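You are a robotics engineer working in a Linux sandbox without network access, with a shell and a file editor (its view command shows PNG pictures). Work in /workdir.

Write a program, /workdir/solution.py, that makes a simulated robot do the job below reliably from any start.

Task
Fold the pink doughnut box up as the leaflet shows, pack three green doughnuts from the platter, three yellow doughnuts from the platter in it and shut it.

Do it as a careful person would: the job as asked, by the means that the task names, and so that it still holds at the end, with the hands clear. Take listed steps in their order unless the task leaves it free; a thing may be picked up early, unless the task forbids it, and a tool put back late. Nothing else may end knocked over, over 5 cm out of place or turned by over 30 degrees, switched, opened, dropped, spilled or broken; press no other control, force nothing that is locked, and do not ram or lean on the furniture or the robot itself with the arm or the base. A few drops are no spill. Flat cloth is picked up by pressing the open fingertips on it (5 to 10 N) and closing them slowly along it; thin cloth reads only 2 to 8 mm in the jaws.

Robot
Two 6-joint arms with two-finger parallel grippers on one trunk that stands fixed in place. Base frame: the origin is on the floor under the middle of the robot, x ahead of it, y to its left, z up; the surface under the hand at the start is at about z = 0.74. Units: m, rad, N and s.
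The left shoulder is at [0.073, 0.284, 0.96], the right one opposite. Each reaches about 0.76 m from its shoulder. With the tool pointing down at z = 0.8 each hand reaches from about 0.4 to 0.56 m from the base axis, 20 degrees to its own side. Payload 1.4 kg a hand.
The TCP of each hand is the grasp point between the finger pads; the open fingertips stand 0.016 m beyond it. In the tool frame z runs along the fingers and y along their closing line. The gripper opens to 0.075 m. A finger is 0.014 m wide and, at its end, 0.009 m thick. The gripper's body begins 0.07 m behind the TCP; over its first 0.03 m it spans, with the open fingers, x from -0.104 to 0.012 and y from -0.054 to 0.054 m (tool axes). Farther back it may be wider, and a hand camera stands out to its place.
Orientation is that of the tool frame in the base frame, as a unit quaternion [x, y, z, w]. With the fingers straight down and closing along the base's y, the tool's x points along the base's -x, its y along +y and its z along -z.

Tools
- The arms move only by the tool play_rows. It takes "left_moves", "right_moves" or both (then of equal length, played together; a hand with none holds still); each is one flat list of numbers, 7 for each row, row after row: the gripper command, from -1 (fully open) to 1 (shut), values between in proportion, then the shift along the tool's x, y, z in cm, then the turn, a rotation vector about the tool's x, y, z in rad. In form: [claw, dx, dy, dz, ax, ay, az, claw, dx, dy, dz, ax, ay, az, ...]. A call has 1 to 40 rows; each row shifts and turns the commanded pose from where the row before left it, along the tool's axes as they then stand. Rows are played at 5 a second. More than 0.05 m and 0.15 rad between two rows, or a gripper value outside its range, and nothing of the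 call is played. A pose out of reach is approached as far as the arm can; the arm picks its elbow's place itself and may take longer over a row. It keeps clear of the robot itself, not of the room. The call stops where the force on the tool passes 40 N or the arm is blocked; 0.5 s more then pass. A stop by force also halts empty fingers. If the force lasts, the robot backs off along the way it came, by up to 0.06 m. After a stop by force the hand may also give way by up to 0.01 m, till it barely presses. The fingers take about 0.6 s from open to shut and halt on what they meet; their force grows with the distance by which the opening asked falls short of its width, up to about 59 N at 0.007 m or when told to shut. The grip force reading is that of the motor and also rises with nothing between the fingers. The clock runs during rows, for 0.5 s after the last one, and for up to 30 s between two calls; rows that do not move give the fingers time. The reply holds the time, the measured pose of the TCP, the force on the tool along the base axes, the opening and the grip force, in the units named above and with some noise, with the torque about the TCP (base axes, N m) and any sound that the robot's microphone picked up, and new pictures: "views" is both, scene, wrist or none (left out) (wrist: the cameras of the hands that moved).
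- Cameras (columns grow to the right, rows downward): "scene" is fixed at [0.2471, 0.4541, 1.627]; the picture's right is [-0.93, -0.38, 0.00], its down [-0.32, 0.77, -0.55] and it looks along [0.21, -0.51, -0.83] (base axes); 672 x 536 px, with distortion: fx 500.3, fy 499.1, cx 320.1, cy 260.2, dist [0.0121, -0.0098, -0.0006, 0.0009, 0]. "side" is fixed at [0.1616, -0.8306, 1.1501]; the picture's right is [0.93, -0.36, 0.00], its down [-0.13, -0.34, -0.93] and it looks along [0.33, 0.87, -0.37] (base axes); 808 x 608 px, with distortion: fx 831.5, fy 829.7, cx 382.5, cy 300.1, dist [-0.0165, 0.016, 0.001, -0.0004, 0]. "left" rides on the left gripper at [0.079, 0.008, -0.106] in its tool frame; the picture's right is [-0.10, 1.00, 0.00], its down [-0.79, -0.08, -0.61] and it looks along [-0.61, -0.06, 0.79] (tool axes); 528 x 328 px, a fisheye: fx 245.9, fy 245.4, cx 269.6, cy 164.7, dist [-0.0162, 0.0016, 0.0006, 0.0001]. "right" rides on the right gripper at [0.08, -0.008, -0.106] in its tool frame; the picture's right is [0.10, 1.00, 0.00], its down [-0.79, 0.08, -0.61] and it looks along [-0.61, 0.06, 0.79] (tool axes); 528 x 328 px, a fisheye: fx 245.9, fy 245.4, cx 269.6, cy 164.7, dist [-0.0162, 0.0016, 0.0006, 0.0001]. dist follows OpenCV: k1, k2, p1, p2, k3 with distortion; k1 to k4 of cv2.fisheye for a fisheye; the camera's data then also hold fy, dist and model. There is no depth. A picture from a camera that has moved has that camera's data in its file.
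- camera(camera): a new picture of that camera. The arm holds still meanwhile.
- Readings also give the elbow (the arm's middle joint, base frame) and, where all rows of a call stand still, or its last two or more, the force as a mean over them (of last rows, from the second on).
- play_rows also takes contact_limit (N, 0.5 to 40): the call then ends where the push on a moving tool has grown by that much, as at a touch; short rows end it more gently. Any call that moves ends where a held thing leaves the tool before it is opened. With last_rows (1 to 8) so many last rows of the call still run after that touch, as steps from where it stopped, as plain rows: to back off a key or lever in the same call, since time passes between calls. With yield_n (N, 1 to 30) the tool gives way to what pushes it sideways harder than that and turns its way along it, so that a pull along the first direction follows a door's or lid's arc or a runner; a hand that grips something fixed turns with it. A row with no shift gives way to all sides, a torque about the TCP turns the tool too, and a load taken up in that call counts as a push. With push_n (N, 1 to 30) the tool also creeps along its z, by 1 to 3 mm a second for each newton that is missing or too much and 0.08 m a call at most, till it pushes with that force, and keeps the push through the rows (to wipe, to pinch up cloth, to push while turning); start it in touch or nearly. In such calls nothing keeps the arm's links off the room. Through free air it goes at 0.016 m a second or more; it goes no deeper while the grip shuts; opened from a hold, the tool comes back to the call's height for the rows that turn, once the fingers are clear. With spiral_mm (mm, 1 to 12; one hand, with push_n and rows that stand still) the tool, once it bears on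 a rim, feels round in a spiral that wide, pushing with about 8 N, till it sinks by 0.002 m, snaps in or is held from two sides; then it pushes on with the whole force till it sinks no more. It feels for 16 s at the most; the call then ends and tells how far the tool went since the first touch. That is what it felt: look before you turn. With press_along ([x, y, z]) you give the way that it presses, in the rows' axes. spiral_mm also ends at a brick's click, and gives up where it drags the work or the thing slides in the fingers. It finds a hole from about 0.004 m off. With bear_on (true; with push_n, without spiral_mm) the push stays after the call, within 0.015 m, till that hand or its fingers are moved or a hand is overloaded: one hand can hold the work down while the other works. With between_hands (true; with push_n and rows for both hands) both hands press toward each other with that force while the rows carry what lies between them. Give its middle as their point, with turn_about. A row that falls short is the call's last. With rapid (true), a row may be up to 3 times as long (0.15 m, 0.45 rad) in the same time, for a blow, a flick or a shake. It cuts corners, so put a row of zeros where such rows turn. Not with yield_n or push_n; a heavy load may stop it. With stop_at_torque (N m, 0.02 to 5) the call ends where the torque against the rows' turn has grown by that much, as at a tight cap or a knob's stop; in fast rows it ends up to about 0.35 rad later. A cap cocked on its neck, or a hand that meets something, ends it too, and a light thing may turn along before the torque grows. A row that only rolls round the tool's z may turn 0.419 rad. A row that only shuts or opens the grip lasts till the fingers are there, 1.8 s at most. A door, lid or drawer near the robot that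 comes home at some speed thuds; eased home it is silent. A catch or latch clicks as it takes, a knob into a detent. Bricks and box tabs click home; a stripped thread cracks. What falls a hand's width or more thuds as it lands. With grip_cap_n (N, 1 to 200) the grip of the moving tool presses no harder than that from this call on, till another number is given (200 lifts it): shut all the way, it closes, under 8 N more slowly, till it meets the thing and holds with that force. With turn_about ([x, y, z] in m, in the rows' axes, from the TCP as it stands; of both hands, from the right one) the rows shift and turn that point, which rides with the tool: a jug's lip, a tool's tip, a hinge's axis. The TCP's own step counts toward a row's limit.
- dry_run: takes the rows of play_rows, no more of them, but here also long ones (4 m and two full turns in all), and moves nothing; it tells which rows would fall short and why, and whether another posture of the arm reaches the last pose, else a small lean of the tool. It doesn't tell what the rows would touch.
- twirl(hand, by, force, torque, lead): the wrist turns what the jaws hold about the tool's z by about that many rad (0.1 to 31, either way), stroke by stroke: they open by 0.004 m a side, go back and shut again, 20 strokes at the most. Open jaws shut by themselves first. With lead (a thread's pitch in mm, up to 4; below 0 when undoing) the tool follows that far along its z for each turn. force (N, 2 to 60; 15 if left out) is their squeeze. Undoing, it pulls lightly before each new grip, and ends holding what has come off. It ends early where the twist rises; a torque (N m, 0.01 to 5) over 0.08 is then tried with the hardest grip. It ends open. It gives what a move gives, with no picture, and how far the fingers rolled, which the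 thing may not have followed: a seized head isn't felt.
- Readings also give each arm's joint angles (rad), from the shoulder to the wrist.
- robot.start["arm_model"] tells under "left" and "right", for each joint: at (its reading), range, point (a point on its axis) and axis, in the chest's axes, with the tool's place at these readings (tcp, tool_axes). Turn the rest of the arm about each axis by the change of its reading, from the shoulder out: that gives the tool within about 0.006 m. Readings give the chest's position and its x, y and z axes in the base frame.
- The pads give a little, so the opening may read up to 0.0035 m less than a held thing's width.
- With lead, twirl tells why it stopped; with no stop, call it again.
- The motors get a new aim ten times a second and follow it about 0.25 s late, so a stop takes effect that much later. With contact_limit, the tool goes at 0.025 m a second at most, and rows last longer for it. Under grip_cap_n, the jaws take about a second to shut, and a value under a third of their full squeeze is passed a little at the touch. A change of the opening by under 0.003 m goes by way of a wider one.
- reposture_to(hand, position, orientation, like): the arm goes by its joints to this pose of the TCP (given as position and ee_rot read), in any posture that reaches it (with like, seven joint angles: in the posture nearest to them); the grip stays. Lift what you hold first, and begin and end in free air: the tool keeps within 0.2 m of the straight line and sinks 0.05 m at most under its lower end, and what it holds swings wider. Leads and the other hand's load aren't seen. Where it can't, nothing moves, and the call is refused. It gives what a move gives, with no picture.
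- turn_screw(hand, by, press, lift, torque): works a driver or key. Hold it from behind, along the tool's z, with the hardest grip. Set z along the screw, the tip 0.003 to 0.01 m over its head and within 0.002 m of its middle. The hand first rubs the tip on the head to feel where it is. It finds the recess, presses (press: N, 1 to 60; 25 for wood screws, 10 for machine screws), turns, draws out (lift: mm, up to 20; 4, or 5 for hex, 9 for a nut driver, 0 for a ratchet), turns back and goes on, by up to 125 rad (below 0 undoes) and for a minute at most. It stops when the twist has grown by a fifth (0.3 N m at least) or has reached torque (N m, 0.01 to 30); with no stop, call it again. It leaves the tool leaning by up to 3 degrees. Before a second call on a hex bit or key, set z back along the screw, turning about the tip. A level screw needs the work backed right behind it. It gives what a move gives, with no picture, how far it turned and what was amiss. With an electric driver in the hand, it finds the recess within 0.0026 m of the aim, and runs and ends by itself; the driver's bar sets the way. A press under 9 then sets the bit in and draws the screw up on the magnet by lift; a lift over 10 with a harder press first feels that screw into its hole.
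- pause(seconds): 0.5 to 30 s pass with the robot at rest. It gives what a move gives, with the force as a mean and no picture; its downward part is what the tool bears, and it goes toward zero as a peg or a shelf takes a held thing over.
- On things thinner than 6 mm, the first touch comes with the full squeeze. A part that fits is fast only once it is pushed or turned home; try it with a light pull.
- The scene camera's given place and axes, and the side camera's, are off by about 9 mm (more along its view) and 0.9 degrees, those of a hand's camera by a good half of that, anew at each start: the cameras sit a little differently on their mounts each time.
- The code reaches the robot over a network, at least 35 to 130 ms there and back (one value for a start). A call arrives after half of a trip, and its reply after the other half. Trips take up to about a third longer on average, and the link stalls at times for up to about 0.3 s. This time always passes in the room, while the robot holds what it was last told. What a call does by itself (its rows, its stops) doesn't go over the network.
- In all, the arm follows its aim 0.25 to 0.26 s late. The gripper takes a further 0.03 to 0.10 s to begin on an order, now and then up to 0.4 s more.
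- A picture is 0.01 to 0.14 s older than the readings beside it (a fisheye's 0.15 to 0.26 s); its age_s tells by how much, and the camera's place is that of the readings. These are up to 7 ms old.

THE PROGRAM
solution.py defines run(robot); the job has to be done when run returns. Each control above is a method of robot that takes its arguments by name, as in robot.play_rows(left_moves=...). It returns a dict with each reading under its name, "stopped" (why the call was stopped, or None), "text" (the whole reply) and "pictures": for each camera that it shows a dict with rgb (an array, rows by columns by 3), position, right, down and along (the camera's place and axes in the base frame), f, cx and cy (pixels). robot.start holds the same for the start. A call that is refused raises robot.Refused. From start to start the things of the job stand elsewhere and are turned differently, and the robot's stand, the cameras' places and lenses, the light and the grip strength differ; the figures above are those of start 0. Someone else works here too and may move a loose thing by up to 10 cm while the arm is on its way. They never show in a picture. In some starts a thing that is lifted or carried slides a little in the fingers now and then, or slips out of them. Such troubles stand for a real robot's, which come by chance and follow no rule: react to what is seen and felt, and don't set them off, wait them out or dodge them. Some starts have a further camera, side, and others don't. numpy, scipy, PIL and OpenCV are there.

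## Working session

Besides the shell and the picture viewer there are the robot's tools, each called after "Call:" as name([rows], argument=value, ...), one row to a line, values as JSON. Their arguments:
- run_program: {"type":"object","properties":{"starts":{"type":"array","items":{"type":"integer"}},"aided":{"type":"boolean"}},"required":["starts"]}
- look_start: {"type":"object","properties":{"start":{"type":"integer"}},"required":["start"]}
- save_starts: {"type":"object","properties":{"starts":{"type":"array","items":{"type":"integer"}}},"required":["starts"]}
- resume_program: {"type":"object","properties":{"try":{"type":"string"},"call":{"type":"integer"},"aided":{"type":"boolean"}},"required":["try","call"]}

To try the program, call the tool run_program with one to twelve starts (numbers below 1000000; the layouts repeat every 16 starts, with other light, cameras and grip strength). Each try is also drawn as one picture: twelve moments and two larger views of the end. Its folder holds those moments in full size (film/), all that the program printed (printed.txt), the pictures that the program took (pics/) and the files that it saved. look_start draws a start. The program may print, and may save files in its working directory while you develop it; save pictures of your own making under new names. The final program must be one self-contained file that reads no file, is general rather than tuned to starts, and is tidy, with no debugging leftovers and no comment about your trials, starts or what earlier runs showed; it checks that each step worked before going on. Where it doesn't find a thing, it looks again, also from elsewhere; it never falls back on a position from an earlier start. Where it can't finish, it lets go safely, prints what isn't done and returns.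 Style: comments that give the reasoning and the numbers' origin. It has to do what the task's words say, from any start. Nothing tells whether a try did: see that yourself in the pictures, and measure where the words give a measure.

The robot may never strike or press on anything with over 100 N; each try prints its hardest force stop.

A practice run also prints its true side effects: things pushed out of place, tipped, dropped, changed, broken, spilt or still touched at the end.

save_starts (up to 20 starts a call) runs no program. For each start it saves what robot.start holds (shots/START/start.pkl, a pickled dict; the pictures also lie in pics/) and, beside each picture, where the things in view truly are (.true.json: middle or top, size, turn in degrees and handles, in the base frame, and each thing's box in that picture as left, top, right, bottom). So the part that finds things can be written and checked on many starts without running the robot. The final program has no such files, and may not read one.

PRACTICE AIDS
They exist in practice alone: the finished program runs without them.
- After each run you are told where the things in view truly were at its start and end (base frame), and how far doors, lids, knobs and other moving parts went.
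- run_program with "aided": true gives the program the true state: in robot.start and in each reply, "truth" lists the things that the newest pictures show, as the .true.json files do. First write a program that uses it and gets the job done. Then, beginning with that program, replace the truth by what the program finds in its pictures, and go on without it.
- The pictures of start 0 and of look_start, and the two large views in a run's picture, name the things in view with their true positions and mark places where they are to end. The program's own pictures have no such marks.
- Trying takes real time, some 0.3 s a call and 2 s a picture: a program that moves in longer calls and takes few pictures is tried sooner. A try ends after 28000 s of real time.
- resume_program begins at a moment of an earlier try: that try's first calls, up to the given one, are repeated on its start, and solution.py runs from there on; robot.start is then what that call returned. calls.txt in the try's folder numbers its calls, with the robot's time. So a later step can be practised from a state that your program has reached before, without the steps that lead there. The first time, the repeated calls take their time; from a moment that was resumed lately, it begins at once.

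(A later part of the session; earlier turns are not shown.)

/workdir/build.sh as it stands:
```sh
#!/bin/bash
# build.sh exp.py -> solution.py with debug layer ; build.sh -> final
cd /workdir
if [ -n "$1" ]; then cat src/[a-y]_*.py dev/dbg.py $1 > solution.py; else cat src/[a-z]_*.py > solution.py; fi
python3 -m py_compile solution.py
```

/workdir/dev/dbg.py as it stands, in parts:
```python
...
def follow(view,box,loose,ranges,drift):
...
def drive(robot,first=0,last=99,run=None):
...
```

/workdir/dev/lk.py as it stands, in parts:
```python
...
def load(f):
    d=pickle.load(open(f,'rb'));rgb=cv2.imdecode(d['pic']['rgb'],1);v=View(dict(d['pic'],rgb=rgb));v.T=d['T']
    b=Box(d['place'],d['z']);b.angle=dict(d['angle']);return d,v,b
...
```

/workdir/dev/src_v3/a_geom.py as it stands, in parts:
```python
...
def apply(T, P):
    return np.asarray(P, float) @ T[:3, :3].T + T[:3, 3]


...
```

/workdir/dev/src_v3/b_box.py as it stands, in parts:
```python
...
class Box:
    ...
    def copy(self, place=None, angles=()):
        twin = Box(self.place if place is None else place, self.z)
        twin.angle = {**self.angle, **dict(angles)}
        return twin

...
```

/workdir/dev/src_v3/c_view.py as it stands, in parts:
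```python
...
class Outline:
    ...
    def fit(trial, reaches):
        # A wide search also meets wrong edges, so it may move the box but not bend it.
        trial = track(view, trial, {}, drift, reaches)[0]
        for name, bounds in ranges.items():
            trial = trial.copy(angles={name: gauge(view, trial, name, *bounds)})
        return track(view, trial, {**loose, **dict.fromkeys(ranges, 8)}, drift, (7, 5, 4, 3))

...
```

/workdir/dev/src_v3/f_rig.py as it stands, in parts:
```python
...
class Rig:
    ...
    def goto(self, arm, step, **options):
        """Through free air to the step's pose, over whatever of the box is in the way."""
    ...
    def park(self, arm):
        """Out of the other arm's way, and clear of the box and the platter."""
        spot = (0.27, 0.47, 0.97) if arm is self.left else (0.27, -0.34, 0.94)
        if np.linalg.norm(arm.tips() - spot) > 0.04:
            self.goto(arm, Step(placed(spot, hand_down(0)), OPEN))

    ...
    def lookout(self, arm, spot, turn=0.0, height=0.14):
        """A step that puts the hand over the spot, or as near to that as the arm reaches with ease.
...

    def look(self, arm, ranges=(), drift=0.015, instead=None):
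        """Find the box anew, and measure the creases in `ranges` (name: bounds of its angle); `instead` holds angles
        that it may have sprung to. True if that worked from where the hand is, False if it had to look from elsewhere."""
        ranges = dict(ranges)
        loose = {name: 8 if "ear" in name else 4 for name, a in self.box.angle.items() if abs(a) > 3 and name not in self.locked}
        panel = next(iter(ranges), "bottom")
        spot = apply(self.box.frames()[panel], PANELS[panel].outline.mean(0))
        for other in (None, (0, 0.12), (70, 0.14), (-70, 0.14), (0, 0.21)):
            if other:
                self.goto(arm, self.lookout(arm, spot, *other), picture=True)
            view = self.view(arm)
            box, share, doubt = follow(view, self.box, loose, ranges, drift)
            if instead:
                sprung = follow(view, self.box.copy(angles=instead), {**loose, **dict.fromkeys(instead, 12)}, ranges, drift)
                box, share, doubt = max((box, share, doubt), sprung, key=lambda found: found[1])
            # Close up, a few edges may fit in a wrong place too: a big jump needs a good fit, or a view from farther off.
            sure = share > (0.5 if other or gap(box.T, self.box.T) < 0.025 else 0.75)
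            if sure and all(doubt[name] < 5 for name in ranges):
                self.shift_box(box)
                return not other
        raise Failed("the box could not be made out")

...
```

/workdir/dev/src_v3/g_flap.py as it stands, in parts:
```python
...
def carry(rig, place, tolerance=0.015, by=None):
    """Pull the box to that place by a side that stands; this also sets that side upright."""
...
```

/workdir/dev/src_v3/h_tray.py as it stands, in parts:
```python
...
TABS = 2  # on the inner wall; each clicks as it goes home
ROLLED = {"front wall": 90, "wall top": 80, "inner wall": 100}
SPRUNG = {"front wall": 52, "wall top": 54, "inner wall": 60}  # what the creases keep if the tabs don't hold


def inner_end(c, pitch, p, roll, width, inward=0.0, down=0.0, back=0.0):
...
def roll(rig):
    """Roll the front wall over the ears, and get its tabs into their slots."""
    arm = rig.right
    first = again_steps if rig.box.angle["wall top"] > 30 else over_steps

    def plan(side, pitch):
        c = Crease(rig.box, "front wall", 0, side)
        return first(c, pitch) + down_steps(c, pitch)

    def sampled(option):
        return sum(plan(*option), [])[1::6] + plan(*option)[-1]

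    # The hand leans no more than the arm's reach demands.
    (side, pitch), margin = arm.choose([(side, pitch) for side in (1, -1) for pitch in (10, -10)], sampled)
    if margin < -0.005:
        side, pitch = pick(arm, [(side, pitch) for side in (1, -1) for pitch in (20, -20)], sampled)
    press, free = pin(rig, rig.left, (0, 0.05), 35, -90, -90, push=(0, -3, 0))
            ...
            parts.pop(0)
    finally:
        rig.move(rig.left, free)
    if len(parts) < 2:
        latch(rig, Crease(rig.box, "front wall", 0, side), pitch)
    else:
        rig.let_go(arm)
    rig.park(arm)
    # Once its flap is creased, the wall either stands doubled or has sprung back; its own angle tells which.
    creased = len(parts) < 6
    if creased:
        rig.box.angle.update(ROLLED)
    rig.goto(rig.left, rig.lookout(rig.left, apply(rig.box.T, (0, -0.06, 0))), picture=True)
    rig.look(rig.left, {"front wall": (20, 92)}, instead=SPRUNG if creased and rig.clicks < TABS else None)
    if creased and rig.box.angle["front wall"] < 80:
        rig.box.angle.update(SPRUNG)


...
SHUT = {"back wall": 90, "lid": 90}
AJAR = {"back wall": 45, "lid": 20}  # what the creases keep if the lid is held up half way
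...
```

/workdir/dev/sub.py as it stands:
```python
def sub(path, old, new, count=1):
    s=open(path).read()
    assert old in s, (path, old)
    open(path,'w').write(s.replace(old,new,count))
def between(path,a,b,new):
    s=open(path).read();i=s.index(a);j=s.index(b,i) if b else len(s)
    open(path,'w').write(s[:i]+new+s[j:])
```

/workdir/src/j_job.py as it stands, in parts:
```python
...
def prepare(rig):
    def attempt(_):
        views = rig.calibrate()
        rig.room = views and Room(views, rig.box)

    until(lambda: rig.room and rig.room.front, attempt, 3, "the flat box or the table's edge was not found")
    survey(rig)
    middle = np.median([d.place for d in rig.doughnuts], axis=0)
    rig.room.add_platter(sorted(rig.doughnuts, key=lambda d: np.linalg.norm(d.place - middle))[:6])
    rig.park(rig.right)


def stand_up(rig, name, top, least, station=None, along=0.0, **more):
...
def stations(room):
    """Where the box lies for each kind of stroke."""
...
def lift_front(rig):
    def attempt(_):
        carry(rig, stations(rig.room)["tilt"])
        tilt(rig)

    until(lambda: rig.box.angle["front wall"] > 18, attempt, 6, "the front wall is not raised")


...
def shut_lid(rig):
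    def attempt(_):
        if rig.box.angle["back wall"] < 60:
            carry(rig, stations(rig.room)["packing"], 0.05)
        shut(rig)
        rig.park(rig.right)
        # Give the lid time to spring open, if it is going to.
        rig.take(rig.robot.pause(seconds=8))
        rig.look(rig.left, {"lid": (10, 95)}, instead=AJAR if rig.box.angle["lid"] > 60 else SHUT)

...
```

```bash
cd /workdir; python3 - <<'E'
import sys
sys.path.insert(0,'dev')
from sub import *
sub('src/f_rig.py','''    def look(self, arm, ranges=(), drift=0.015, instead=None):
        """Find the box anew, and measure the creases in `ranges` (name: bounds of its angle); `instead` holds angles
        that it may have sprung to.''','''    def look(self, arm, ranges=(), drift=0.015, instead=()):
        """Find the box anew, and measure the creases in `ranges` (name: bounds of its angle); `instead` lists other sets
        of angles that it may have.''')
sub('src/f_rig.py','''            box, share, doubt = follow(view, self.box, loose, ranges, drift)
            if instead:
                sprung = follow(view, self.box.copy(angles=instead), {**loose, **dict.fromkeys(instead, 12)}, ranges, drift)
                box, share, doubt = max((box, share, doubt), sprung, key=lambda found: found[1])
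''','''            fits = [follow(view, self.box.copy(angles=angles), {**loose, **dict.fromkeys(angles, 12)}, ranges, drift)
                    for angles in ({}, *instead)]
            box, share, doubt = max(fits, key=lambda fit: fit[1])
''')
sub('src/h_tray.py','''SPRUNG = {"front wall": 52, "wall top": 54, "inner wall": 60}  # what the creases keep if the tabs don't hold
''','''SPRUNG = {"front wall": 52, "wall top": 54, "inner wall": 60}  # what the creases keep if the tabs don't hold
UNROLLED = {"wall top": 0, "inner wall": 0}
''')
sub('src/h_tray.py','''    first = again_steps if rig.box.angle["wall top"] > 30 else over_steps

''','''    first = again_steps if rig.box.angle["wall top"] > 30 else over_steps
    if first is over_steps:
        # The wall sinks to about 22 degrees as the box is carried, and a finger aimed higher would pass over its end.
        rig.box.angle["front wall"] = min(rig.box.angle["front wall"], 22)

''')
sub('src/h_tray.py','''    # Once its flap is creased, the wall either stands doubled or has sprung back; its own angle tells which.
    creased = len(parts) < 6
    if creased:
        rig.box.angle.update(ROLLED)
    rig.goto(rig.left, rig.lookout(rig.left, apply(rig.box.T, (0, -0.06, 0))), picture=True)
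    rig.look(rig.left, {"front wall": (20, 92)}, instead=SPRUNG if creased and rig.clicks < TABS else None)
    if creased and rig.box.angle["front wall"] < 80:
        rig.box.angle.update(SPRUNG)
''','''    # Without the clicks, the wall may stand doubled all the same, or have sprung back, or the finger has missed it.
    rig.box.angle.update(ROLLED)
    rig.goto(rig.left, rig.lookout(rig.left, apply(rig.box.T, (0, -0.06, 0))), picture=True)
    rig.look(rig.left, {"front wall": (0, 92)}, instead=(SPRUNG, UNROLLED) if rig.clicks < TABS else ())
    if rig.box.angle["wall top"] < 30:
        rig.box.angle.update(UNROLLED)
    elif rig.box.angle["front wall"] < 80:
        rig.box.angle.update(SPRUNG)
''')
sub('src/j_job.py','''        rig.park(rig.right)
        carry(rig, stations(rig.room)["roll"]''','''        rig.park(rig.right)
        lift_front(rig)
        carry(rig, stations(rig.room)["roll"]''')
sub('src/j_job.py','''instead=AJAR if rig.box.angle["lid"] > 60 else SHUT)''','''instead=[AJAR if rig.box.angle["lid"] > 60 else SHUT])''')
E
grep -n "instead" src/*.py dev/dbg.py dev/mock3.py; sed -n '/def until/,/^$/p' src/*.py; sed -n 150,200p dev/dbg.py; cat > dev/rolltest.py <<'E'
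import sys,os
sys.path.insert(0,'dev')
from lk import *
seen=set()
for f in sorted(glob.glob('runs/09[4-9]_*/look*.pkl')+glob.glob('runs/10[01]_*/look*.pkl')):
    d=pickle.load(open(f,'rb'))
    if d['ranges'].get('front wall')!=(20,92): continue
    t=d['truth']
    if t.get('front wall',90)>85 and t.get('wall top',80)>70 and len(seen)%5: seen.add(f);continue
    seen.add(f)
    d,v,b=load(f);b.angle.update(ROLLED);loose={k:x for k,x in d['loose'].items()};loose.update(dict.fromkeys(ROLLED,4))
    out=[]
    for a in ({},SPRUNG,UNROLLED):
        n,sh,db=follow(v,b.copy(angles=a),{**loose,**dict.fromkeys(a,12)},{'front wall':(0,92)},0.015)
        out.append(f"{sh:5.2f}({n.angle['front wall']:.0f},{n.angle['wall top']:.0f},{n.angle['inner wall']:.0f} d{db['front wall']:.0f})")
    print(f[5:],[round(t.get(k,-1)) for k in ROLLED],*out,flush=True)
E
timeout 400 python3 dev/rolltest.py
```

```text
src/f_rig.py:136:    def look(self, arm, ranges=(), drift=0.015, instead=()):
src/f_rig.py:137:        """Find the box anew, and measure the creases in `ranges` (name: bounds of its angle); `instead` lists other sets
src/f_rig.py:148:                    for angles in ({}, *instead)]
src/h_tray.py:232:    rig.look(rig.left, {"front wall": (0, 92)}, instead=(SPRUNG, UNROLLED) if rig.clicks < TABS else ())
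src/j_job.py:151:        rig.look(rig.left, {"lid": (10, 95)}, instead=[AJAR if rig.box.angle["lid"] > 60 else SHUT])
dev/mock3.py:33:def look(g,arm,ranges=(),drift=0,instead=None):
def until(done, attempt, tries, what):
    """Call attempt(number of the try) till done() holds."""
    for k in range(tries):
        if done():
            return
        with suppress(Again):
            attempt(k)
    if not done():
        raise Failed(what)

    if e>0.012 and not arm.adrift: say(f'    gap {g.robot.n} {arm.hand} {e*1e3:.0f}',STACK)
    _resync(g,arm)
Rig.resync=resync
094_start258/look104.pkl [90, 82, 98]  0.92(93,81,100 d1)  0.79(90,30,65 d2)  0.95(98,2,-1 d4)
094_start264/look113.pkl [90, 81, 98]  0.93(94,81,100 d1)  0.79(91,32,64 d1)  0.98(99,0,3 d3)
096_start1001/look100.pkl [90, 80, 99]  0.88(92,81,100 d1)  0.81(89,34,62 d2)  0.95(96,5,5 d2)
097_start305/look122.pkl [90, 80, 100]  0.87(94,81,100 d1)  0.82(93,60,60 d1)  0.94(96,4,2 d2)
097_start313/look109.pkl [49, 50, 20]  0.84(43,72,97 d2)  0.87(64,55,58 d2)  0.91(82,8,9 d4)
097_start313/look132.pkl [49, 28, 65]  0.72(94,81,100 d1)  0.84(50,66,71 d3)  0.82(85,4,1 d2)
097_start313/look146.pkl [50, 32, 65]  0.74(88,82,100 d3)  0.89(49,67,70 d2)  0.90(90,0,0 d5)
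097_start313/look184.pkl [52, 40, 66]  0.82(32,82,102 d4)  0.80(52,62,46 d3)  0.86(87,2,1 d5)
097_start313/look216.pkl [52, 40, 66]  0.86(40,77,101 d4)  0.78(53,60,52 d3)  0.83(85,3,3 d4)
097_start313/look250.pkl [52, 40, 66]  0.84(32,82,101 d4)  0.87(6,54,58 d7)  0.89(87,1,1 d5)
097_start313/look282.pkl [52, 40, 66]  0.74(90,81,100 d3)  0.83(19,50,56 d7)  0.91(86,4,3 d5)
097_start313/look305.pkl [50, 38, 64]  0.66(89,82,100 d2)  0.82(53,67,44 d2)  0.78(86,-3,-3 d4)
097_start313/look338.pkl [10, 61, 109]  0.47(88,81,100 d4)  0.63(43,67,62 d5)  0.83(76,-1,-1 d6)
097_start313/look339.pkl [10, 61, 109]  0.54(96,81,100 d1)  0.63(43,58,61 d5)  0.54(91,-4,-5 d6)
097_start314/look109.pkl [90, 82, 97]  0.92(93,81,100 d1)  0.79(92,54,55 d1)  0.95(97,2,-1 d3)
097_start319/look097.pkl [50, 51, 24]  0.80(68,81,100 d1)  0.76(69,51,60 d2)  0.88(89,4,4 d5)
097_start319/look125.pkl [52, 34, 71]  0.65(95,81,100 d1)  0.72(50,64,44 d3)  0.81(88,-1,-0 d4)
097_start319/look126.pkl [52, 34, 71]  0.74(29,80,101 d4)  0.73(49,60,48 d3)  0.70(82,1,1 d4)
097_start319/look166.pkl [52, 34, 71]  0.64(94,81,100 d2)  0.80(2,54,60 d8)  0.79(84,4,3 d4)
097_start319/look167.pkl [52, 34, 71]  0.68(95,81,100 d1)  0.75(12,50,54 d6)  0.69(82,0,1 d4)
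097_start319/look168.pkl [52, 34, 71]  0.79(52,81,100 d2)  0.86(51,51,54 d2)  0.81(71,4,3 d6)
097_start319/look200.pkl [52, 34, 71]  0.56(80,81,100 d4)  0.75(51,63,44 d3)  0.77(84,4,4 d4)
097_start319/look235.pkl [52, 34, 71]  0.60(81,81,100 d4)  0.69(53,63,47 d2)  0.84(88,1,2 d4)
097_start319/look273.pkl [52, 34, 71]  0.58(82,81,100 d4)  0.72(50,64,45 d3)  0.74(88,-1,-0 d4)
097_start319/look309.pkl [52, 34, 71]  0.63(90,80,100 d8)  0.76(51,63,44 d3)  0.79(89,-0,0 d4)
097_start319/look310.pkl [52, 34, 71]  0.63(92,81,100 d2)  0.77(3,53,60 d5)  0.74(82,2,3 d4)
097_start319/look311.pkl [52, 34, 71]  0.80(53,81,100 d2)  0.85(51,53,53 d2)  0.83(66,9,8 d6)
097_start319/look344.pkl [52, 34, 71]  0.47(99,80,100 d1)  0.68(53,62,47 d2)  0.78(89,0,1 d4)
097_start319/look380.pkl [52, 34, 71]  0.66(95,81,100 d1)  0.75(50,62,44 d3)  0.75(86,0,0 d4)
097_start319/look381.pkl [52, 34, 71]  0.66(95,81,100 d1)  0.75(50,58,49 d2)  0.73(80,1,2 d4)
097_start319/look411.pkl [13, 33, 48]  0.68(94,81,100 d1)  0.65(76,42,58 d4)  0.88(74,-4,-4 d6)
098_start319/look113.pkl [0, 0, 0]  0.36(95,80,100 d1)  0.37(7,53,59 d3)  0.83(5,-5,-1 d2)
098_start319/look142.pkl [0, 0, 0]  0.35(93,80,100 d2)  0.33(5,55,59 d3)  0.82(5,-4,-0 d2)
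098_start319/look143.pkl [0, 0, 0]  0.30(92,81,100 d3)  0.42(56,62,67 d6)  0.79(7,-5,-2 d2)
```

```bash
cd /workdir; python3 - <<'E'
import sys
sys.path.insert(0,'dev')
from sub import *
sub('src/f_rig.py','''`instead` lists other sets
        of angles that it may have.''','''`instead` lists other shapes
        that it may have, as (angles, ranges).''')
sub('src/f_rig.py','''dict.fromkeys(angles, 12)}, ranges, drift)
                    for angles in ({}, *instead)]''','''dict.fromkeys(angles, 12)}, bounds, drift)
                    for angles, bounds in (({}, ranges), *instead)]''')
sub('src/h_tray.py','''    rig.look(rig.left, {"front wall": (0, 92)}, instead=(SPRUNG, UNROLLED) if rig.clicks < TABS else ())
''','''    up, low = {"front wall": (20, 92)}, {"front wall": (0, 50)}
    rig.look(rig.left, up, instead=[(SPRUNG, up), (UNROLLED, low)] if rig.clicks < TABS else [])
''')
sub('src/h_tray.py','''UNROLLED = {"wall top": 0, "inner wall": 0}''','''UNROLLED = {"wall top": 0, "inner wall": 0}''')
sub('src/j_job.py','''        rig.look(rig.left, {"lid": (10, 95)}, instead=[AJAR if rig.box.angle["lid"] > 60 else SHUT])''','''        lid = {"lid": (10, 95)}
        rig.look(rig.left, lid, instead=[(AJAR if rig.box.angle["lid"] > 60 else SHUT, lid)])''')
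E
sed -i "s/for a in ({},SPRUNG,UNROLLED):/for a,rg in (({},(20,92)),(SPRUNG,(20,92)),(UNROLLED,(0,50))):/; s/{'front wall':(0,92)}/{'front wall':rg}/" dev/rolltest.py; timeout 400 python3 dev/rolltest.py
```

```text
094_start258/look104.pkl [90, 82, 98]  0.92(93,81,100 d1)  0.79(90,30,65 d2)  0.29(0,0,0 d8)
094_start264/look113.pkl [90, 81, 98]  0.93(94,81,100 d1)  0.79(91,32,64 d1)  0.41(0,0,0 d8)
096_start1001/look100.pkl [90, 80, 99]  0.88(92,81,100 d1)  0.81(89,34,62 d2)  0.33(0,0,0 d8)
097_start305/look122.pkl [90, 80, 100]  0.87(94,81,100 d1)  0.82(93,60,60 d1)  0.29(0,0,0 d8)
097_start313/look109.pkl [49, 50, 20]  0.84(43,72,97 d2)  0.87(64,55,58 d2)  0.59(2,0,0 d7)
097_start313/look132.pkl [49, 28, 65]  0.72(94,81,100 d1)  0.84(50,66,71 d3)  0.60(48,0,0 d6)
097_start313/look146.pkl [50, 32, 65]  0.74(88,82,100 d3)  0.89(49,67,70 d2)  0.62(9,0,0 d8)
097_start313/look184.pkl [52, 40, 66]  0.82(32,82,102 d4)  0.80(52,62,46 d3)  0.53(52,0,0 d7)
097_start313/look216.pkl [52, 40, 66]  0.86(40,77,101 d4)  0.78(53,60,52 d3)  0.55(23,0,0 d8)
097_start313/look250.pkl [52, 40, 66]  0.84(32,82,101 d4)  0.81(52,61,46 d3)  0.58(48,0,0 d8)
097_start313/look282.pkl [52, 40, 66]  0.74(90,81,100 d3)  0.83(19,50,56 d7)  0.55(52,0,0 d7)
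097_start313/look305.pkl [50, 38, 64]  0.66(89,82,100 d2)  0.82(53,67,44 d2)  0.42(2,0,0 d8)
097_start313/look338.pkl [10, 61, 109]  0.47(88,81,100 d4)  0.63(43,67,62 d5)  0.40(2,0,0 d4)
097_start313/look339.pkl [10, 61, 109]  0.54(96,81,100 d1)  0.63(43,58,61 d5) -0.17(-2,0,0 d7)
097_start314/look109.pkl [90, 82, 97]  0.92(93,81,100 d1)  0.79(92,54,55 d1)  0.29(0,0,0 d8)
097_start319/look097.pkl [50, 51, 24]  0.80(68,81,100 d1)  0.76(69,51,60 d2)  0.61(1,0,0 d8)
097_start319/look125.pkl [52, 34, 71]  0.65(95,81,100 d1)  0.72(50,64,44 d3)  0.53(8,0,0 d8)
097_start319/look126.pkl [52, 34, 71]  0.74(29,80,101 d4)  0.73(49,60,48 d3)  0.44(0,0,0 d8)
097_start319/look166.pkl [52, 34, 71]  0.64(94,81,100 d2)  0.68(53,61,47 d2)  0.56(8,0,0 d8)
097_start319/look167.pkl [52, 34, 71]  0.68(95,81,100 d1)  0.74(50,60,47 d2)  0.46(0,0,0 d8)
097_start319/look168.pkl [52, 34, 71]  0.79(52,81,100 d2)  0.86(51,51,54 d2)  0.60(49,0,0 d4)
097_start319/look200.pkl [52, 34, 71]  0.56(80,81,100 d4)  0.75(51,63,44 d3)  0.57(12,0,0 d8)
097_start319/look235.pkl [52, 34, 71]  0.60(81,81,100 d4)  0.69(53,63,47 d2)  0.55(46,0,0 d8)
097_start319/look273.pkl [52, 34, 71]  0.58(82,81,100 d4)  0.72(50,64,45 d3)  0.54(5,0,0 d8)
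097_start319/look309.pkl [52, 34, 71]  0.63(90,80,100 d8)  0.76(51,63,44 d3)  0.58(10,0,0 d8)
097_start319/look310.pkl [52, 34, 71]  0.63(92,81,100 d2)  0.75(51,60,47 d3)  0.43(5,0,0 d8)
097_start319/look311.pkl [52, 34, 71]  0.80(53,81,100 d2)  0.85(51,53,53 d2)  0.59(42,0,0 d8)
097_start319/look344.pkl [52, 34, 71]  0.47(99,80,100 d1)  0.68(53,62,47 d2)  0.56(15,0,0 d8)
097_start319/look380.pkl [52, 34, 71]  0.66(95,81,100 d1)  0.75(50,62,44 d3)  0.52(0,0,0 d8)
097_start319/look381.pkl [52, 34, 71]  0.66(95,81,100 d1)  0.75(50,58,49 d2)  0.42(0,0,0 d8)
097_start319/look411.pkl [13, 33, 48]  0.68(94,81,100 d1)  0.65(76,42,58 d4)  0.49(10,0,0 d4)
098_start319/look113.pkl [0, 0, 0]  0.36(95,80,100 d1)  0.42(56,66,68 d6)  0.83(5,-5,-1 d2)
098_start319/look142.pkl [0, 0, 0]  0.35(93,80,100 d2)  0.41(57,65,67 d6)  0.82(5,-4,-0 d2)
098_start319/look143.pkl [0, 0, 0]  0.30(92,81,100 d3)  0.42(56,62,67 d6)  0.79(7,-5,-2 d2)
098_start319/look172.pkl [0, 0, 0]  0.34(94,80,100 d2)  0.42(56,66,67 d6)  0.82(5,-4,-0 d2)
098_start319/look210.pkl [0, 0, 0]  0.33(94,80,100 d2)  0.43(57,67,68 d6)  0.82(5,-4,-0 d3)
098_start319/look240.pkl [0, 0, 0]  0.33(93,80,100 d2)  0.44(56,66,67 d6)  0.81(5,-4,-0 d2)
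098_start319/look269.pkl [0, 0, 0]  0.28(93,80,100 d2)  0.44(56,66,68 d6)  0.81(5,-5,-1 d2)
098_start319/look298.pkl [0, 0, 0]  0.33(94,80,100 d2)  0.44(57,67,67 d6)  0.82(6,-4,-1 d2)
098_start319/look299.pkl [0, 0, 0]  0.36(94,80,100 d2)  0.44(54,64,67 d6)  0.80(7,-5,-2 d2)
098_start319/look330.pkl [0, 0, 0]  0.33(94,80,100 d2)  0.41(57,66,67 d6)  0.80(5,-4,-1 d2)
098_start319/look358.pkl [0, 0, 0]  0.36(93,80,100 d2)  0.43(57,66,67 d6)  0.81(6,-4,-1 d2)
098_start319/look390.pkl [0, 0, 0]  0.34(94,80,100 d2)  0.41(57,66,68 d6)  0.84(5,-4,-1 d2)
099_start321/look112.pkl [90, 82, 97]  0.86(93,81,100 d1)  0.80(90,33,60 d1)  0.45(0,0,0 d8)
099_start331/look155.pkl [90, 80, 99]  0.96(92,81,100 d1)  0.80(91,32,62 d1)  0.36(0,0,0 d8)
100_start332/look105.pkl [90, 82, 97]  0.95(93,81,100 d1)  0.79(91,30,65 d1)  0.31(0,0,0 d8)
```

```bash
cd /workdir; cat > exp/miss.py <<'E'
OVERRIDE=False;PEEK=set();FORCES=set()
_over=over_steps;_roll=roll;ROLLS=[]
def over_steps(c,pitch):
    if len(ROLLS)==1: c.angle=36
    return _over(c,pitch)
def roll(g):
    ROLLS.append(1);return _roll(g)
def run(robot):
    g=drive(robot,last=4)
E
./build.sh exp/miss.py; for d in runs/099_* runs/10[01]_*; do echo -n "${d#runs/}:$(grep -cE '^  [0-9]+ roll' $d/log.txt)/$(grep -c 'SECOND GO' $d/log.txt) "; done
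```

```text
099_start310:1/0 099_start313:1/0 099_start319:1/0 099_start320:1/0 099_start321:1/0 099_start322:1/0 099_start323:1/0 099_start325:1/0 099_start328:1/0 099_start331:1/0 100_start324:1/0 100_start327:1/0 100_start329:1/0 100_start330:1/0 100_start332:1/1 100_start333:1/0 100_start334:1/0 100_start335:1/0 100_start336:1/0 100_start337:1/0 100_start341:1/0 100_start344:1/0 101_start345:1/0 101_start346:1/0 101_start347:1/0 101_start348:1/0 101_start349:1/0 101_start350:1/0 101_start351:1/0 101_start352:1/0 101_start353:1/0 101_start354:1/0 101_start355:1/0 101_start360:1/0 
```

Call:
run_program(starts=[366,372], aided=true)

```text
start 366: the program ran to its end; ended at 650 s after 162 calls; force stops 1, the hardest at 40 N; side effects: none; picture: runs/103_start366/film.png
truly, at the start (base frame, m): pink doughnut box middle [0.449, 0.244, 0.741], turned -5.0 degrees; green doughnut middle [0.445, -0.131, 0.755], turned -69.0 degrees; pink doughnut box inside top [0.449, 0.245, 0.743], turned -5.0 degrees; green doughnut middle [0.385, -0.039, 0.755], turned 78.0 degrees; green doughnut middle [0.537, -0.07, 0.755], turned 2.0 degrees; yellow doughnut middle [0.522, -0.147, 0.755], turned 73.0 degrees; yellow doughnut middle [0.369, -0.115, 0.755], turned 149.0 degrees; yellow doughnut middle [0.461, -0.054, 0.755], turned -140.0 degrees; purple t-shirt middle [0.425, -0.473, 0.77]; washing basket middle [0.42, -0.465, 0.762], turned -90.0 degrees; pink doughnut box left front ear middle [0.307, 0.148, 0.741], turned to -0.0 degrees (shut 90.0, open 0.0); pink doughnut box wall top middle [0.437, 0.11, 0.741], turned to -0.0 degrees (shut 90.0, open 0.0); pink doughnut box left side middle [0.316, 0.255, 0.741], turned to 0.0 degrees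 (shut 90.0, open 0.0); pink doughnut box inner wall middle [0.435, 0.083, 0.741], turned to -0.0 degrees (shut 90.0, open 0.0); pink doughnut box front wall middle [0.44, 0.138, 0.741], turned to -0.0 degrees (shut 90.0, open 0.0); pink doughnut box left back ear middle [0.326, 0.361, 0.741], turned to 0.0 degrees (shut 90.0, open 0.0)
truly, at the end (base frame, m): pink doughnut box middle [0.367, 0.19, 0.742], turned 0.0 degrees; green doughnut middle [0.445, -0.131, 0.755], turned -69.0 degrees; pink doughnut box inside top [0.367, 0.192, 0.743], turned 0.0 degrees; green doughnut middle [0.385, -0.039, 0.755], turned 78.0 degrees; green doughnut middle [0.537, -0.07, 0.755], turned 3.0 degrees; yellow doughnut middle [0.522, -0.147, 0.755], turned 73.0 degrees; yellow doughnut middle [0.369, -0.116, 0.755], turned 149.0 degrees; yellow doughnut middle [0.461, -0.055, 0.755], turned -140.0 degrees; pink doughnut box left lid wing middle [0.243, 0.4, 0.742], turned to 0.3 degrees (shut 90.0, open 0.0); pink doughnut box lid flap middle [0.367, 0.494, 0.742], turned to 0.1 degrees (shut 90.0, open 0.0); pink doughnut box lid middle [0.367, 0.397, 0.741], turned to 0.0 degrees (shut 90.0, open 0.0); purple t-shirt middle [0.425, -0.473, 0.77]; pink doughnut box left back ear middle [0.251, 0.295, 0.766], turned to -14.5 degrees (shut 90.0, open 0.0); washing basket middle [0.42, -0.465, 0.762], turned -90.0 degrees; pink doughnut box back wall middle [0.367, 0.296, 0.742], turned to -0.0 degrees (shut 90.0, open 0.0); pink doughnut box right lid wing middle [0.49, 0.401, 0.742], turned to 0.3 degrees (shut 90.0, open 0.0)
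truly, parts that move: pink doughnut box left front ear turns from 90 (shut) to 0 (open) degrees: -0 at the start, -31.1 to 140.6 on the way, 89.6 at the end; pink doughnut box wall top turns from 90 (shut) to 0 (open) degrees: -0 at the start, -0 to 98.1 on the way, 80.8 at the end; pink doughnut box left side turns from 90 (shut) to 0 (open) degrees: 0 at the start, 0 to 148.9 on the way, 89.1 at the end; pink doughnut box inner wall turns from 90 (shut) to 0 (open) degrees: -0 at the start, -0 to 110.6 on the way, 98.3 at the end; pink doughnut box front wall turns from 90 (shut) to 0 (open) degrees: -0 at the start, -0.1 to 90.8 on the way, 89.5 at the end; pink doughnut box left back ear turns from 90 (shut) to 0 (open) degrees: 0 at the start, -31.6 to 0.1 on the way, -14.5 at the end; pink doughnut box left lid wing turns from 90 (shut) to 0 (open) degrees: 0 at the start, 0 to 0.3 on the way, 0.3 at the end; pink doughnut box back wall turns from 90 (shut) to 0 (open) degrees: -0 at the start, -1.6 to 2.1 on the way, -0 at the end
ALL DONE

start 372: the program ran to its end; ended at 546 s after 139 calls; force stops 0; side effects: none; picture: runs/103_start372/film.png
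truly, at the start (base frame, m): pink doughnut box middle [0.452, 0.09, 0.741], turned 17.0 degrees; green doughnut middle [0.57, -0.253, 0.755], turned -11.0 degrees; pink doughnut box inside top [0.451, 0.092, 0.743], turned 17.0 degrees; green doughnut middle [0.429, -0.187, 0.755], turned 65.0 degrees; green doughnut middle [0.466, -0.291, 0.755], turned -82.0 degrees; yellow doughnut middle [0.499, -0.22, 0.755], turned -153.0 degrees; yellow doughnut middle [0.396, -0.258, 0.755], turned 136.0 degrees; yellow doughnut middle [0.537, -0.324, 0.755], turned 60.0 degrees; pink doughnut box left side middle [0.324, 0.052, 0.741], turned to 0.0 degrees (shut 90.0, open 0.0); pink doughnut box left back ear middle [0.294, 0.153, 0.741], turned to 0.0 degrees (shut 90.0, open 0.0); pink doughnut box left front ear middle [0.355, -0.051, 0.741], turned to -0.0 degrees (shut 90.0, open 0.0); purple t-shirt middle [0.425, -0.573, 0.77]; washing basket middle [0.42, -0.565, 0.762], turned -90.0 degrees; pink doughnut box left lid wing middle [0.273, 0.256, 0.741], turned to 0.0 degrees (shut 90.0, open 0.0); pink doughnut box back wall middle [0.421, 0.192, 0.741], turned to -0.0 degrees (shut 90.0, open 0.0); pink doughnut box front wall middle [0.482, -0.012, 0.741], turned to -0.0 degrees (shut 90.0, open 0.0)
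truly, at the end (base frame, m): pink doughnut box middle [0.382, 0.183, 0.742], turned -2.0 degrees; green doughnut middle [0.57, -0.253, 0.755], turned -11.0 degrees; pink doughnut box inside top [0.382, 0.184, 0.743], turned -2.0 degrees; green doughnut middle [0.429, -0.187, 0.755], turned 65.0 degrees; green doughnut middle [0.466, -0.291, 0.755], turned -82.0 degrees; yellow doughnut middle [0.499, -0.22, 0.755], turned -153.0 degrees; yellow doughnut middle [0.396, -0.258, 0.755], turned 136.0 degrees; yellow doughnut middle [0.537, -0.324, 0.755], turned 60.0 degrees; pink doughnut box left lid wing middle [0.265, 0.397, 0.742], turned to 0.2 degrees (shut 90.0, open 0.0); pink doughnut box lid flap middle [0.391, 0.487, 0.742], turned to 0.0 degrees (shut 90.0, open 0.0); pink doughnut box lid middle [0.388, 0.39, 0.741], turned to 0.0 degrees (shut 90.0, open 0.0); pink doughnut box left back ear middle [0.268, 0.291, 0.766], turned to -15.4 degrees (shut 90.0, open 0.0); pink doughnut box back wall middle [0.385, 0.289, 0.742], turned to -0.0 degrees (shut 90.0, open 0.0); platter middle [0.483, -0.255, 0.746], turned -115.0 degrees; purple t-shirt middle [0.425, -0.573, 0.77]; pink doughnut box right lid wing middle [0.511, 0.389, 0.742], turned to 0.2 degrees (shut 90.0, open 0.0)
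truly, parts that move: pink doughnut box left side turns from 90 (shut) to 0 (open) degrees: 0 at the start, 0 to 149.2 on the way, 89.4 at the end; pink doughnut box left back ear turns from 90 (shut) to 0 (open) degrees: 0 at the start, -33.1 to 0 on the way, -15.4 at the end; pink doughnut box left front ear turns from 90 (shut) to 0 (open) degrees: -0 at the start, -32.6 to 139.7 on the way, 89.6 at the end; pink doughnut box left lid wing turns from 90 (shut) to 0 (open) degrees: 0 at the start, 0 to 0.3 on the way, 0.2 at the end; pink doughnut box back wall turns from 90 (shut) to 0 (open) degrees: -0 at the start, -1.6 to 0.2 on the way, -0 at the end; pink doughnut box front wall turns from 90 (shut) to 0 (open) degrees: -0 at the start, -0 to 90.8 on the way, 89.5 at the end; pink doughnut box lid turns from 90 (shut) to 0 (open) degrees: 0 at the start, -0.1 to 0.1 on the way, 0 at the end; pink doughnut box lid flap turns from 90 (shut) to 0 (open) degrees: 0 at the start, 0 to 0 on the way, 0 at the end
ALL DONE
```

```bash
cd /workdir; for s in 366 372; do echo == $s; sed -n '/DONE 2/,$p' runs/103_start$s/log.txt | cut -c1-170; done
```

```text
== 366
DONE 2 fold_front_ears call 90 t385 cpu78
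    look 94 0.86 fw32/28
  90 tilt  at[376,293,-23] ns=88 fw=28
DONE 3 lift_front call 94 t411 cpu83
    look 98 0.84 off[-4,5,-8]
  94 carry  at[362,192,-1] fs=83 fs=89 fw=22
  109 latch  at[364,191,6]
    look 124 0.26 off[6,-81,-11] fw92/9 wt80/1 iw100/1 fs96/89
    look 124 0.34 off[5,-56,-9] fw53/9 wt64/1 iw61/1 fs95/89 dfw=5
    look 124 0.79 fw12/9 dfw=2
  98 roll  at[371,192,12] fw=9
  124 carry  at[370,294,19]
    look 132 0.85 fw33/28
  128 tilt  at[382,290,44] fw=28
  132 carry  at[364,188,2] fs=84 fs=89 ffe=83 fw=23
      f 144 play 0 3 L [0 0 0] R [1 4 1] [352,251,757]
  TXT 144 stopped in row 2 (left hand): the force on the tool passed its li
  TXT 153 stopped in row 7 (right hand): the held thing left the tool; the 
  TXT 156 heard: click, click
  149 latch  at[363,188,6]
    look 161 0.83 fw92/90 nfe83/90
  136 roll  at[368,181,-11] wt=81 iw=98 fw=90 nfe=90 ffe=90
DONE 4 roll_front call 161 t643 cpu121
== 372
DONE 2 fold_front_ears call 68 t292 cpu57
    look 69 0.84 off[-6,-3,-3]
    look 72 0.85 off[-7,-2,-7] fw31/28
  68 tilt  at[372,283,48] ns=88 fw=28
DONE 3 lift_front call 72 t317 cpu61
  72 carry  at[369,192,9] fs=89 fw=25
    look 79 0.82 off[-6,3,7]
  87 latch  at[367,195,10]
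    look 102 0.27 off[5,-84,10] fw93/9 wt80/0 iw100/0 fs97/89
    look 102 0.34 off[3,-59,15] fw55/9 wt64/0 iw64/0 dfw=6
  76 roll  at[372,187,10] fw=9
  102 carry  at[364,291,10]
    look 107 0.85 off[-6,-1,-5]
    look 110 0.85 off[-7,-1,-8] fw32/28
  106 tilt  at[381,284,12] fw=28
  110 carry  at[370,194,1] fs=85 fs=89 ffe=83 fw=24
    look 117 0.78 off[-6,2,15]
  TXT 123 stopped in row 8 (right hand): the held thing left the tool; the 
  TXT 126 stopped in row 4 (right hand): the held thing left the tool; the 
  TXT 131 stopped in row 5 (right hand): the held thing left the tool; the 
  TXT 133 heard: click, click
  129 latch  at[369,195,0]
    look 138 0.85 off[-4,-4,9] fw93/90
  114 roll  at[372,188,-6] wt=80 iw=99 fw=90 nfe=90 ffe=90
DONE 4 roll_front call 138 t540 cpu98
```

```bash
cd /workdir; ./build.sh; cp solution.py dev/final_v4.py; rm -rf dev/src_v4; cp -r src dev/src_v4; diff dev/final_v3.py solution.py; sed -n 1,40p src/a_geom.py; cat src/i_pack.py src/z_run.py; awk 'length>135' solution.py | wc -l; python3 -m pyflakes solution.py 2>&1 | head
```

```text
912,914c912,914
<     def look(self, arm, ranges=(), drift=0.015, instead=None):
<         """Find the box anew, and measure the creases in `ranges` (name: bounds of its angle); `instead` holds angles
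<         that it may have sprung to. True if that worked from where the hand is, False if it had to look from elsewhere."""
---
>     def look(self, arm, ranges=(), drift=0.015, instead=()):
>         """Find the box anew, and measure the creases in `ranges` (name: bounds of its angle); `instead` lists other shapes
>         that it may have, as (angles, ranges). True if that worked from where the hand is, False if it had to look from elsewhere."""
923,926c923,925
<             box, share, doubt = follow(view, self.box, loose, ranges, drift)
<             if instead:
<                 sprung = follow(view, self.box.copy(angles=instead), {**loose, **dict.fromkeys(instead, 12)}, ranges, drift)
<                 box, share, doubt = max((box, share, doubt), sprung, key=lambda found: found[1])
---
>             fits = [follow(view, self.box.copy(angles=angles), {**loose, **dict.fromkeys(angles, 12)}, bounds, drift)
>                     for angles, bounds in (({}, ranges), *instead)]
>             box, share, doubt = max(fits, key=lambda fit: fit[1])
1400a1400
> UNROLLED = {"wall top": 0, "inner wall": 0}
1477a1478,1480
>     if first is over_steps:
>         # The wall sinks to about 22 degrees as the box is carried, and a finger aimed higher would pass over its end.
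>         rig.box.angle["front wall"] = min(rig.box.angle["front wall"], 22)
1505,1508c1508,1509
<     # Once its flap is creased, the wall either stands doubled or has sprung back; its own angle tells which.
<     creased = len(parts) < 6
<     if creased:
<         rig.box.angle.update(ROLLED)
---
>     # Without the clicks, the wall may stand doubled all the same, or have sprung back, or the finger has missed it.
>     rig.box.angle.update(ROLLED)
1510,1511c1511,1515
<     rig.look(rig.left, {"front wall": (20, 92)}, instead=SPRUNG if creased and rig.clicks < TABS else None)
<     if creased and rig.box.angle["front wall"] < 80:
---
>     up, low = {"front wall": (20, 92)}, {"front wall": (0, 50)}
>     rig.look(rig.left, up, instead=[(SPRUNG, up), (UNROLLED, low)] if rig.clicks < TABS else [])
>     if rig.box.angle["wall top"] < 30:
>         rig.box.angle.update(UNROLLED)
>     elif rig.box.angle["front wall"] < 80:
1882a1887
>         lift_front(rig)
1939c1944,1945
<         rig.look(rig.left, {"lid": (10, 95)}, instead=AJAR if rig.box.angle["lid"] > 60 else SHUT)
---
>         lid = {"lid": (10, 95)}
>         rig.look(rig.left, lid, instead=[(AJAR if rig.box.angle["lid"] > 60 else SHUT, lid)])
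"""Fold the pink doughnut box, pack three green and three yellow doughnuts in it and shut it.

The arms are soft and their readings are off by centimetres, so the program first calibrates them on the flat blank.
From then on it keeps a model of the box (its place and the angle of each crease), plans every stroke on that model,
fits the model to a hand camera's picture before and after the stroke, and repeats what has not worked.
Lengths are in metres, forces in newtons, and angles in degrees unless they belong to joints or poses.
"""
import re
from contextlib import suppress

import cv2
import numpy as np
from scipy.ndimage import map_coordinates
from scipy.spatial.transform import Rotation

TABLE = 0.74  # height of the table top, as given; refined when the arms are calibrated
UP = np.array([0.0, 0.0, 1.0])


class Failed(Exception):
    """A step could not be done; the text says which."""


    """Things are not as a stroke was planned for, so it has to be planned anew."""


def until(done, attempt, tries, what):
    """Call attempt(number of the try) till done() holds."""
    for k in range(tries):
        if done():
            return
        with suppress(Again):
            attempt(k)
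    if not done():
        raise Failed(what)


# ----------------------------------------------------------------------------- geometry



# ----------------------------------------------------------------------------- packing
# Two rows of three, clear of the wings and the flap that come down along the walls. The corners come first:
# they are the hardest to get the fingers into.

SLOTS = [(0.065, 0.035), (-0.065, 0.035), (0.065, -0.031), (-0.065, -0.031), (0, 0.035), (0, -0.031)]
WANTED = {"green": 3, "yellow": 3}
GRIP = (0, 0, 0.009)  # of the tool, at a doughnut's middle: the pads then hold it at its widest


def over_doughnut(place, R, lift, width=None):
    return Step(placed(place + lift * UP, R, GRIP), width)


def packed(rig):
    """The doughnuts that lie inside the walls."""
    return [d for d in rig.doughnuts if (np.abs(apply(inv(rig.box.T), d.place)[:2]) < (0.109, 0.075)).all()]


def missing(among):
    return {colour: count - sum(d.colour == colour for d in among) for colour, count in WANTED.items()}


def survey(rig):
    """Look for the doughnuts to the right of the box, and farther afield till all are found."""
    def attempt(k):
        arm, x, y = spots[k]
        rig.park(rig.left if arm is rig.right else rig.right)
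        rig.goto(arm, rig.lookout(arm, np.array([x, y, 0]), 60 if arm is rig.right else -60, 0.21), picture=True)
        rig.see_doughnuts(rig.view(arm))

    x, y = rig.box.place[:2]
    u, v = (x - 0.02, y - 0.34) if rig.room.platter is None else rig.room.platter[:2, 3]
    spots = [(rig.right, u, v + shift) for shift in (-0.06, 0.05, 0.16, -0.17)] + [(rig.left, x, y + shift) for shift in (0, -0.1, 0.1)]
    until(lambda: max(missing(rig.doughnuts).values()) <= 0, attempt, len(spots), "not all doughnuts were found")


def holds(rig, arm, place, width, pitch, others):
    """The best way to stand round a doughnut at that place with the hand so pitched: (clearance, orientation) or None."""
    hand, ways = hand_points(width), []
    for yaw in range(-180, 180, 15):
        T = placed(place, hand_down(yaw, pitch, yaw), GRIP)
        # The robot keeps the wrist, 0.16 m behind the fingers, 0.225 m or more before its body's axis.
        if apply(T, (0, 0, -0.16))[0] > 0.225 and all(gap(T, other) > 0.05 for other in rig.failed_grips):
            points = apply(T, hand)
            # A finger on the other side of the rim would grip the platter too.
            rim = rig.room.inside_rim(points[points[:, 2] < place[2] + 0.004]) * np.sign(rig.room.inside_rim(place))
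            gaps = [rig.box.clearance(points[points[:, 2] > place[2]]).min(), rim.min()]
            ways.append((min(gaps + [d.clearance(points).min() for d in others]), T[:3, :3]))
    for clearance, R in sorted(ways, key=lambda way: -way[0])[:14]:
        if arm.margin([over_doughnut(place, R, lift) for lift in (0, 0.075)]) > 0.04:
            return clearance, R
    return None


def free_slot(rig, others):
    """The first slot that is not taken, shifted a little away from doughnuts that crowd it."""
    grid = np.stack(np.meshgrid(np.linspace(-0.07, 0.07, 71), np.linspace(-0.034, 0.042, 39), [MIDDLE]), -1).reshape(-1, 3)
    room = np.min([np.linalg.norm(apply(rig.box.T, grid) - d.place, axis=1) for d in others] + [np.ones(len(grid))], axis=0)
    for allowed in (0.012, 1):
        for slot in SLOTS:
            off = np.linalg.norm(grid[:, :2] - slot, axis=1) + 10 * np.maximum(0, 0.06 - room)
            if off.min() < allowed and room[off.argmin()] > 0.055:
                return grid[off.argmin()]
    return None


def plan_move(rig):
    """Which arm takes which doughnut to which slot, with what pitch and orientation of the hand at its place."""
    inside = packed(rig)
    lacking = missing(inside)
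    loose = [d for d in rig.doughnuts if d not in inside and lacking[d.colour] > 0]
    slot = free_slot(rig, inside)
    if slot is None:
        # One lies across two slots: put that right first.
        loose = [max(inside, key=lambda d: np.linalg.norm(apply(inv(rig.box.T), d.place)[:2] - SLOTS, axis=1).min())]
        slot = free_slot(rig, [d for d in inside if d not in loose])
        if slot is None:
            raise Failed("the doughnuts in the box leave no room")
    # The colours go in as they are listed, and of each the doughnut that is hardest for the right arm to reach goes first.
    due = next((colour for colour, count in lacking.items() if count > 0), None)
    loose.sort(key=lambda d: (d.colour != due, -np.linalg.norm(d.place - rig.right.points[0])))
    plans = []
    for arm in (rig.right, rig.left):
        # The hand must lean alike at both ends, or the doughnut would be set down askew.
        for pitch in (0, 10, 20, 30):
            there = holds(rig, arm, apply(rig.box.T, slot), 0.064, pitch, [d for d in inside if d not in loose])
            for d in loose if there else ():
                here = holds(rig, arm, d.place, 0.07, pitch, [other for other in rig.doughnuts if other is not d])
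                if here:
                    worth = min(here[0], there[0], 0.004) - pitch * 1e-5 - 0.007 * (d.colour != due)
                    plans.append((worth, arm, d, slot, pitch, here[1]))
                    if here[0] > 0.002:
                        break
        # The left arm is calibrated less well over the platter, so it only stands in.
        if plans and max(plan[0] for plan in plans) > -0.012:
            break
    if not plans:
        raise Failed("a doughnut is out of reach")
    return max(plans, key=lambda plan: plan[0])[1:]


def pick_up(rig, arm, doughnut, R):
    """Returns the place it was taken from, or None."""
    rig.goto(arm, over_doughnut(doughnut.place, R, 0.075, 0.07), picture=True)
    rig.see_doughnuts(rig.view(arm))
    near = [d for d in rig.doughnuts if d.colour == doughnut.colour and np.linalg.norm(d.place - doughnut.place) < 0.015]
    if not near:
        raise Again
    place = near[0].place
    done = rig.move(arm, [over_doughnut(place, R, 0.03)], pace=0.02) and rig.move(arm, [over_doughnut(place, R, 0)], pace=0.008, rest=1)
    # 6 N hold it without denting it.
    if done and rig.move(arm, [over_doughnut(place, R, 0, 0)], rest=6, grip_cap_n=6) and arm.holds_doughnut():
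        rig.doughnuts.remove(near[0])
        rig.move(arm, [over_doughnut(place, R, 0.075)], pace=0.02)
        return place
    rig.failed_grips.append(over_doughnut(place, R, 0).T)
    return None


def over_slot(rig, arm, slot, pitch):
    """Carry the doughnut over its slot, wherever the box now is. Returns place and orientation, or None."""
    for _ in range(3):
        way = holds(rig, arm, apply(rig.box.T, slot), 0.064, pitch, packed(rig))
        if way is None or not arm.holds_doughnut():
            break
        with suppress(Again):
            rig.approach(arm, over_doughnut(apply(rig.box.T, slot), way[1], 0.075, 0))
            return apply(rig.box.T, slot), way[1]
    return None


def pack_one(rig):
    arm, doughnut, slot, pitch, R = plan_move(rig)
    rig.park(rig.left if arm is rig.right else rig.right)
    origin = pick_up(rig, arm, doughnut, R)
    if origin is not None:
        goal = over_slot(rig, arm, slot, pitch)
        if goal is None and arm.holds_doughnut():
            goal = origin, R
            rig.goto(arm, over_doughnut(*goal, 0.075, 0))
        if arm.holds_doughnut() and rig.move(arm, [over_doughnut(*goal, 0.06), over_doughnut(*goal, 0.025)]):
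            rig.move(arm, [over_doughnut(*goal, -0.001)], pace=0.006, rest=1)
    T = arm.pose()
    rig.move(arm, [Step(T, 0.064)], rest=3, grip_cap_n=200)
    rig.move(arm, [Step(pose((0, 0, max(0.0, rig.box.z + 0.1 - T[2, 3]))) @ T)], pace=0.015, picture=True)
    rig.see_doughnuts(rig.view(arm))


def pack(rig):
    def attempt(_):
        station = stations(rig.room)["packing"]
        if gap(rig.box.T, on_table(*station, rig.box.z)) > (0.05 if packed(rig) else 0.015):
            rig.park(rig.right)
            carry(rig, station)
        survey(rig)
        if not done():
            pack_one(rig)

    def done():
        return max(missing(packed(rig)).values()) <= 0

    until(done, attempt, 20, "not all doughnuts are in the box")


def run(robot):
    rig = Rig(robot)
    for k, (_, step) in enumerate(STEPS):
        try:
            carry_out(rig, step)
        except Exception as trouble:  # whatever it is, the hands must not stay on the box
            print(f"Stopped: {trouble}. Not done: {', '.join(name for name, _ in STEPS[k:])}.")
            break
    else:
        print("The box is folded, holds three green and three yellow doughnuts, and is shut.")
    hands_off(rig)
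5
python3.13: No module named pyflakes
```

```bash
cd /workdir; python3 - <<'E'
import sys
sys.path.insert(0,'dev')
from sub import *
sub('src/f_rig.py','''        """Find the box anew, and measure the creases in `ranges` (name: bounds of its angle); `instead` lists other shapes
        that it may have, as (angles, ranges). True if that worked from where the hand is, False if it had to look from elsewhere."""''','''        """Find the box anew, and measure the creases in `ranges` (name: bounds of its angle).
        `instead` lists other shapes that it may have, as (angles, ranges).
        True if that worked from where the hand is, False if it had to look from elsewhere."""''')
E
./build.sh; cp solution.py dev/final_v4.py; rm -rf dev/src_v4; cp -r src dev/src_v4
```

```text
(no output)
```

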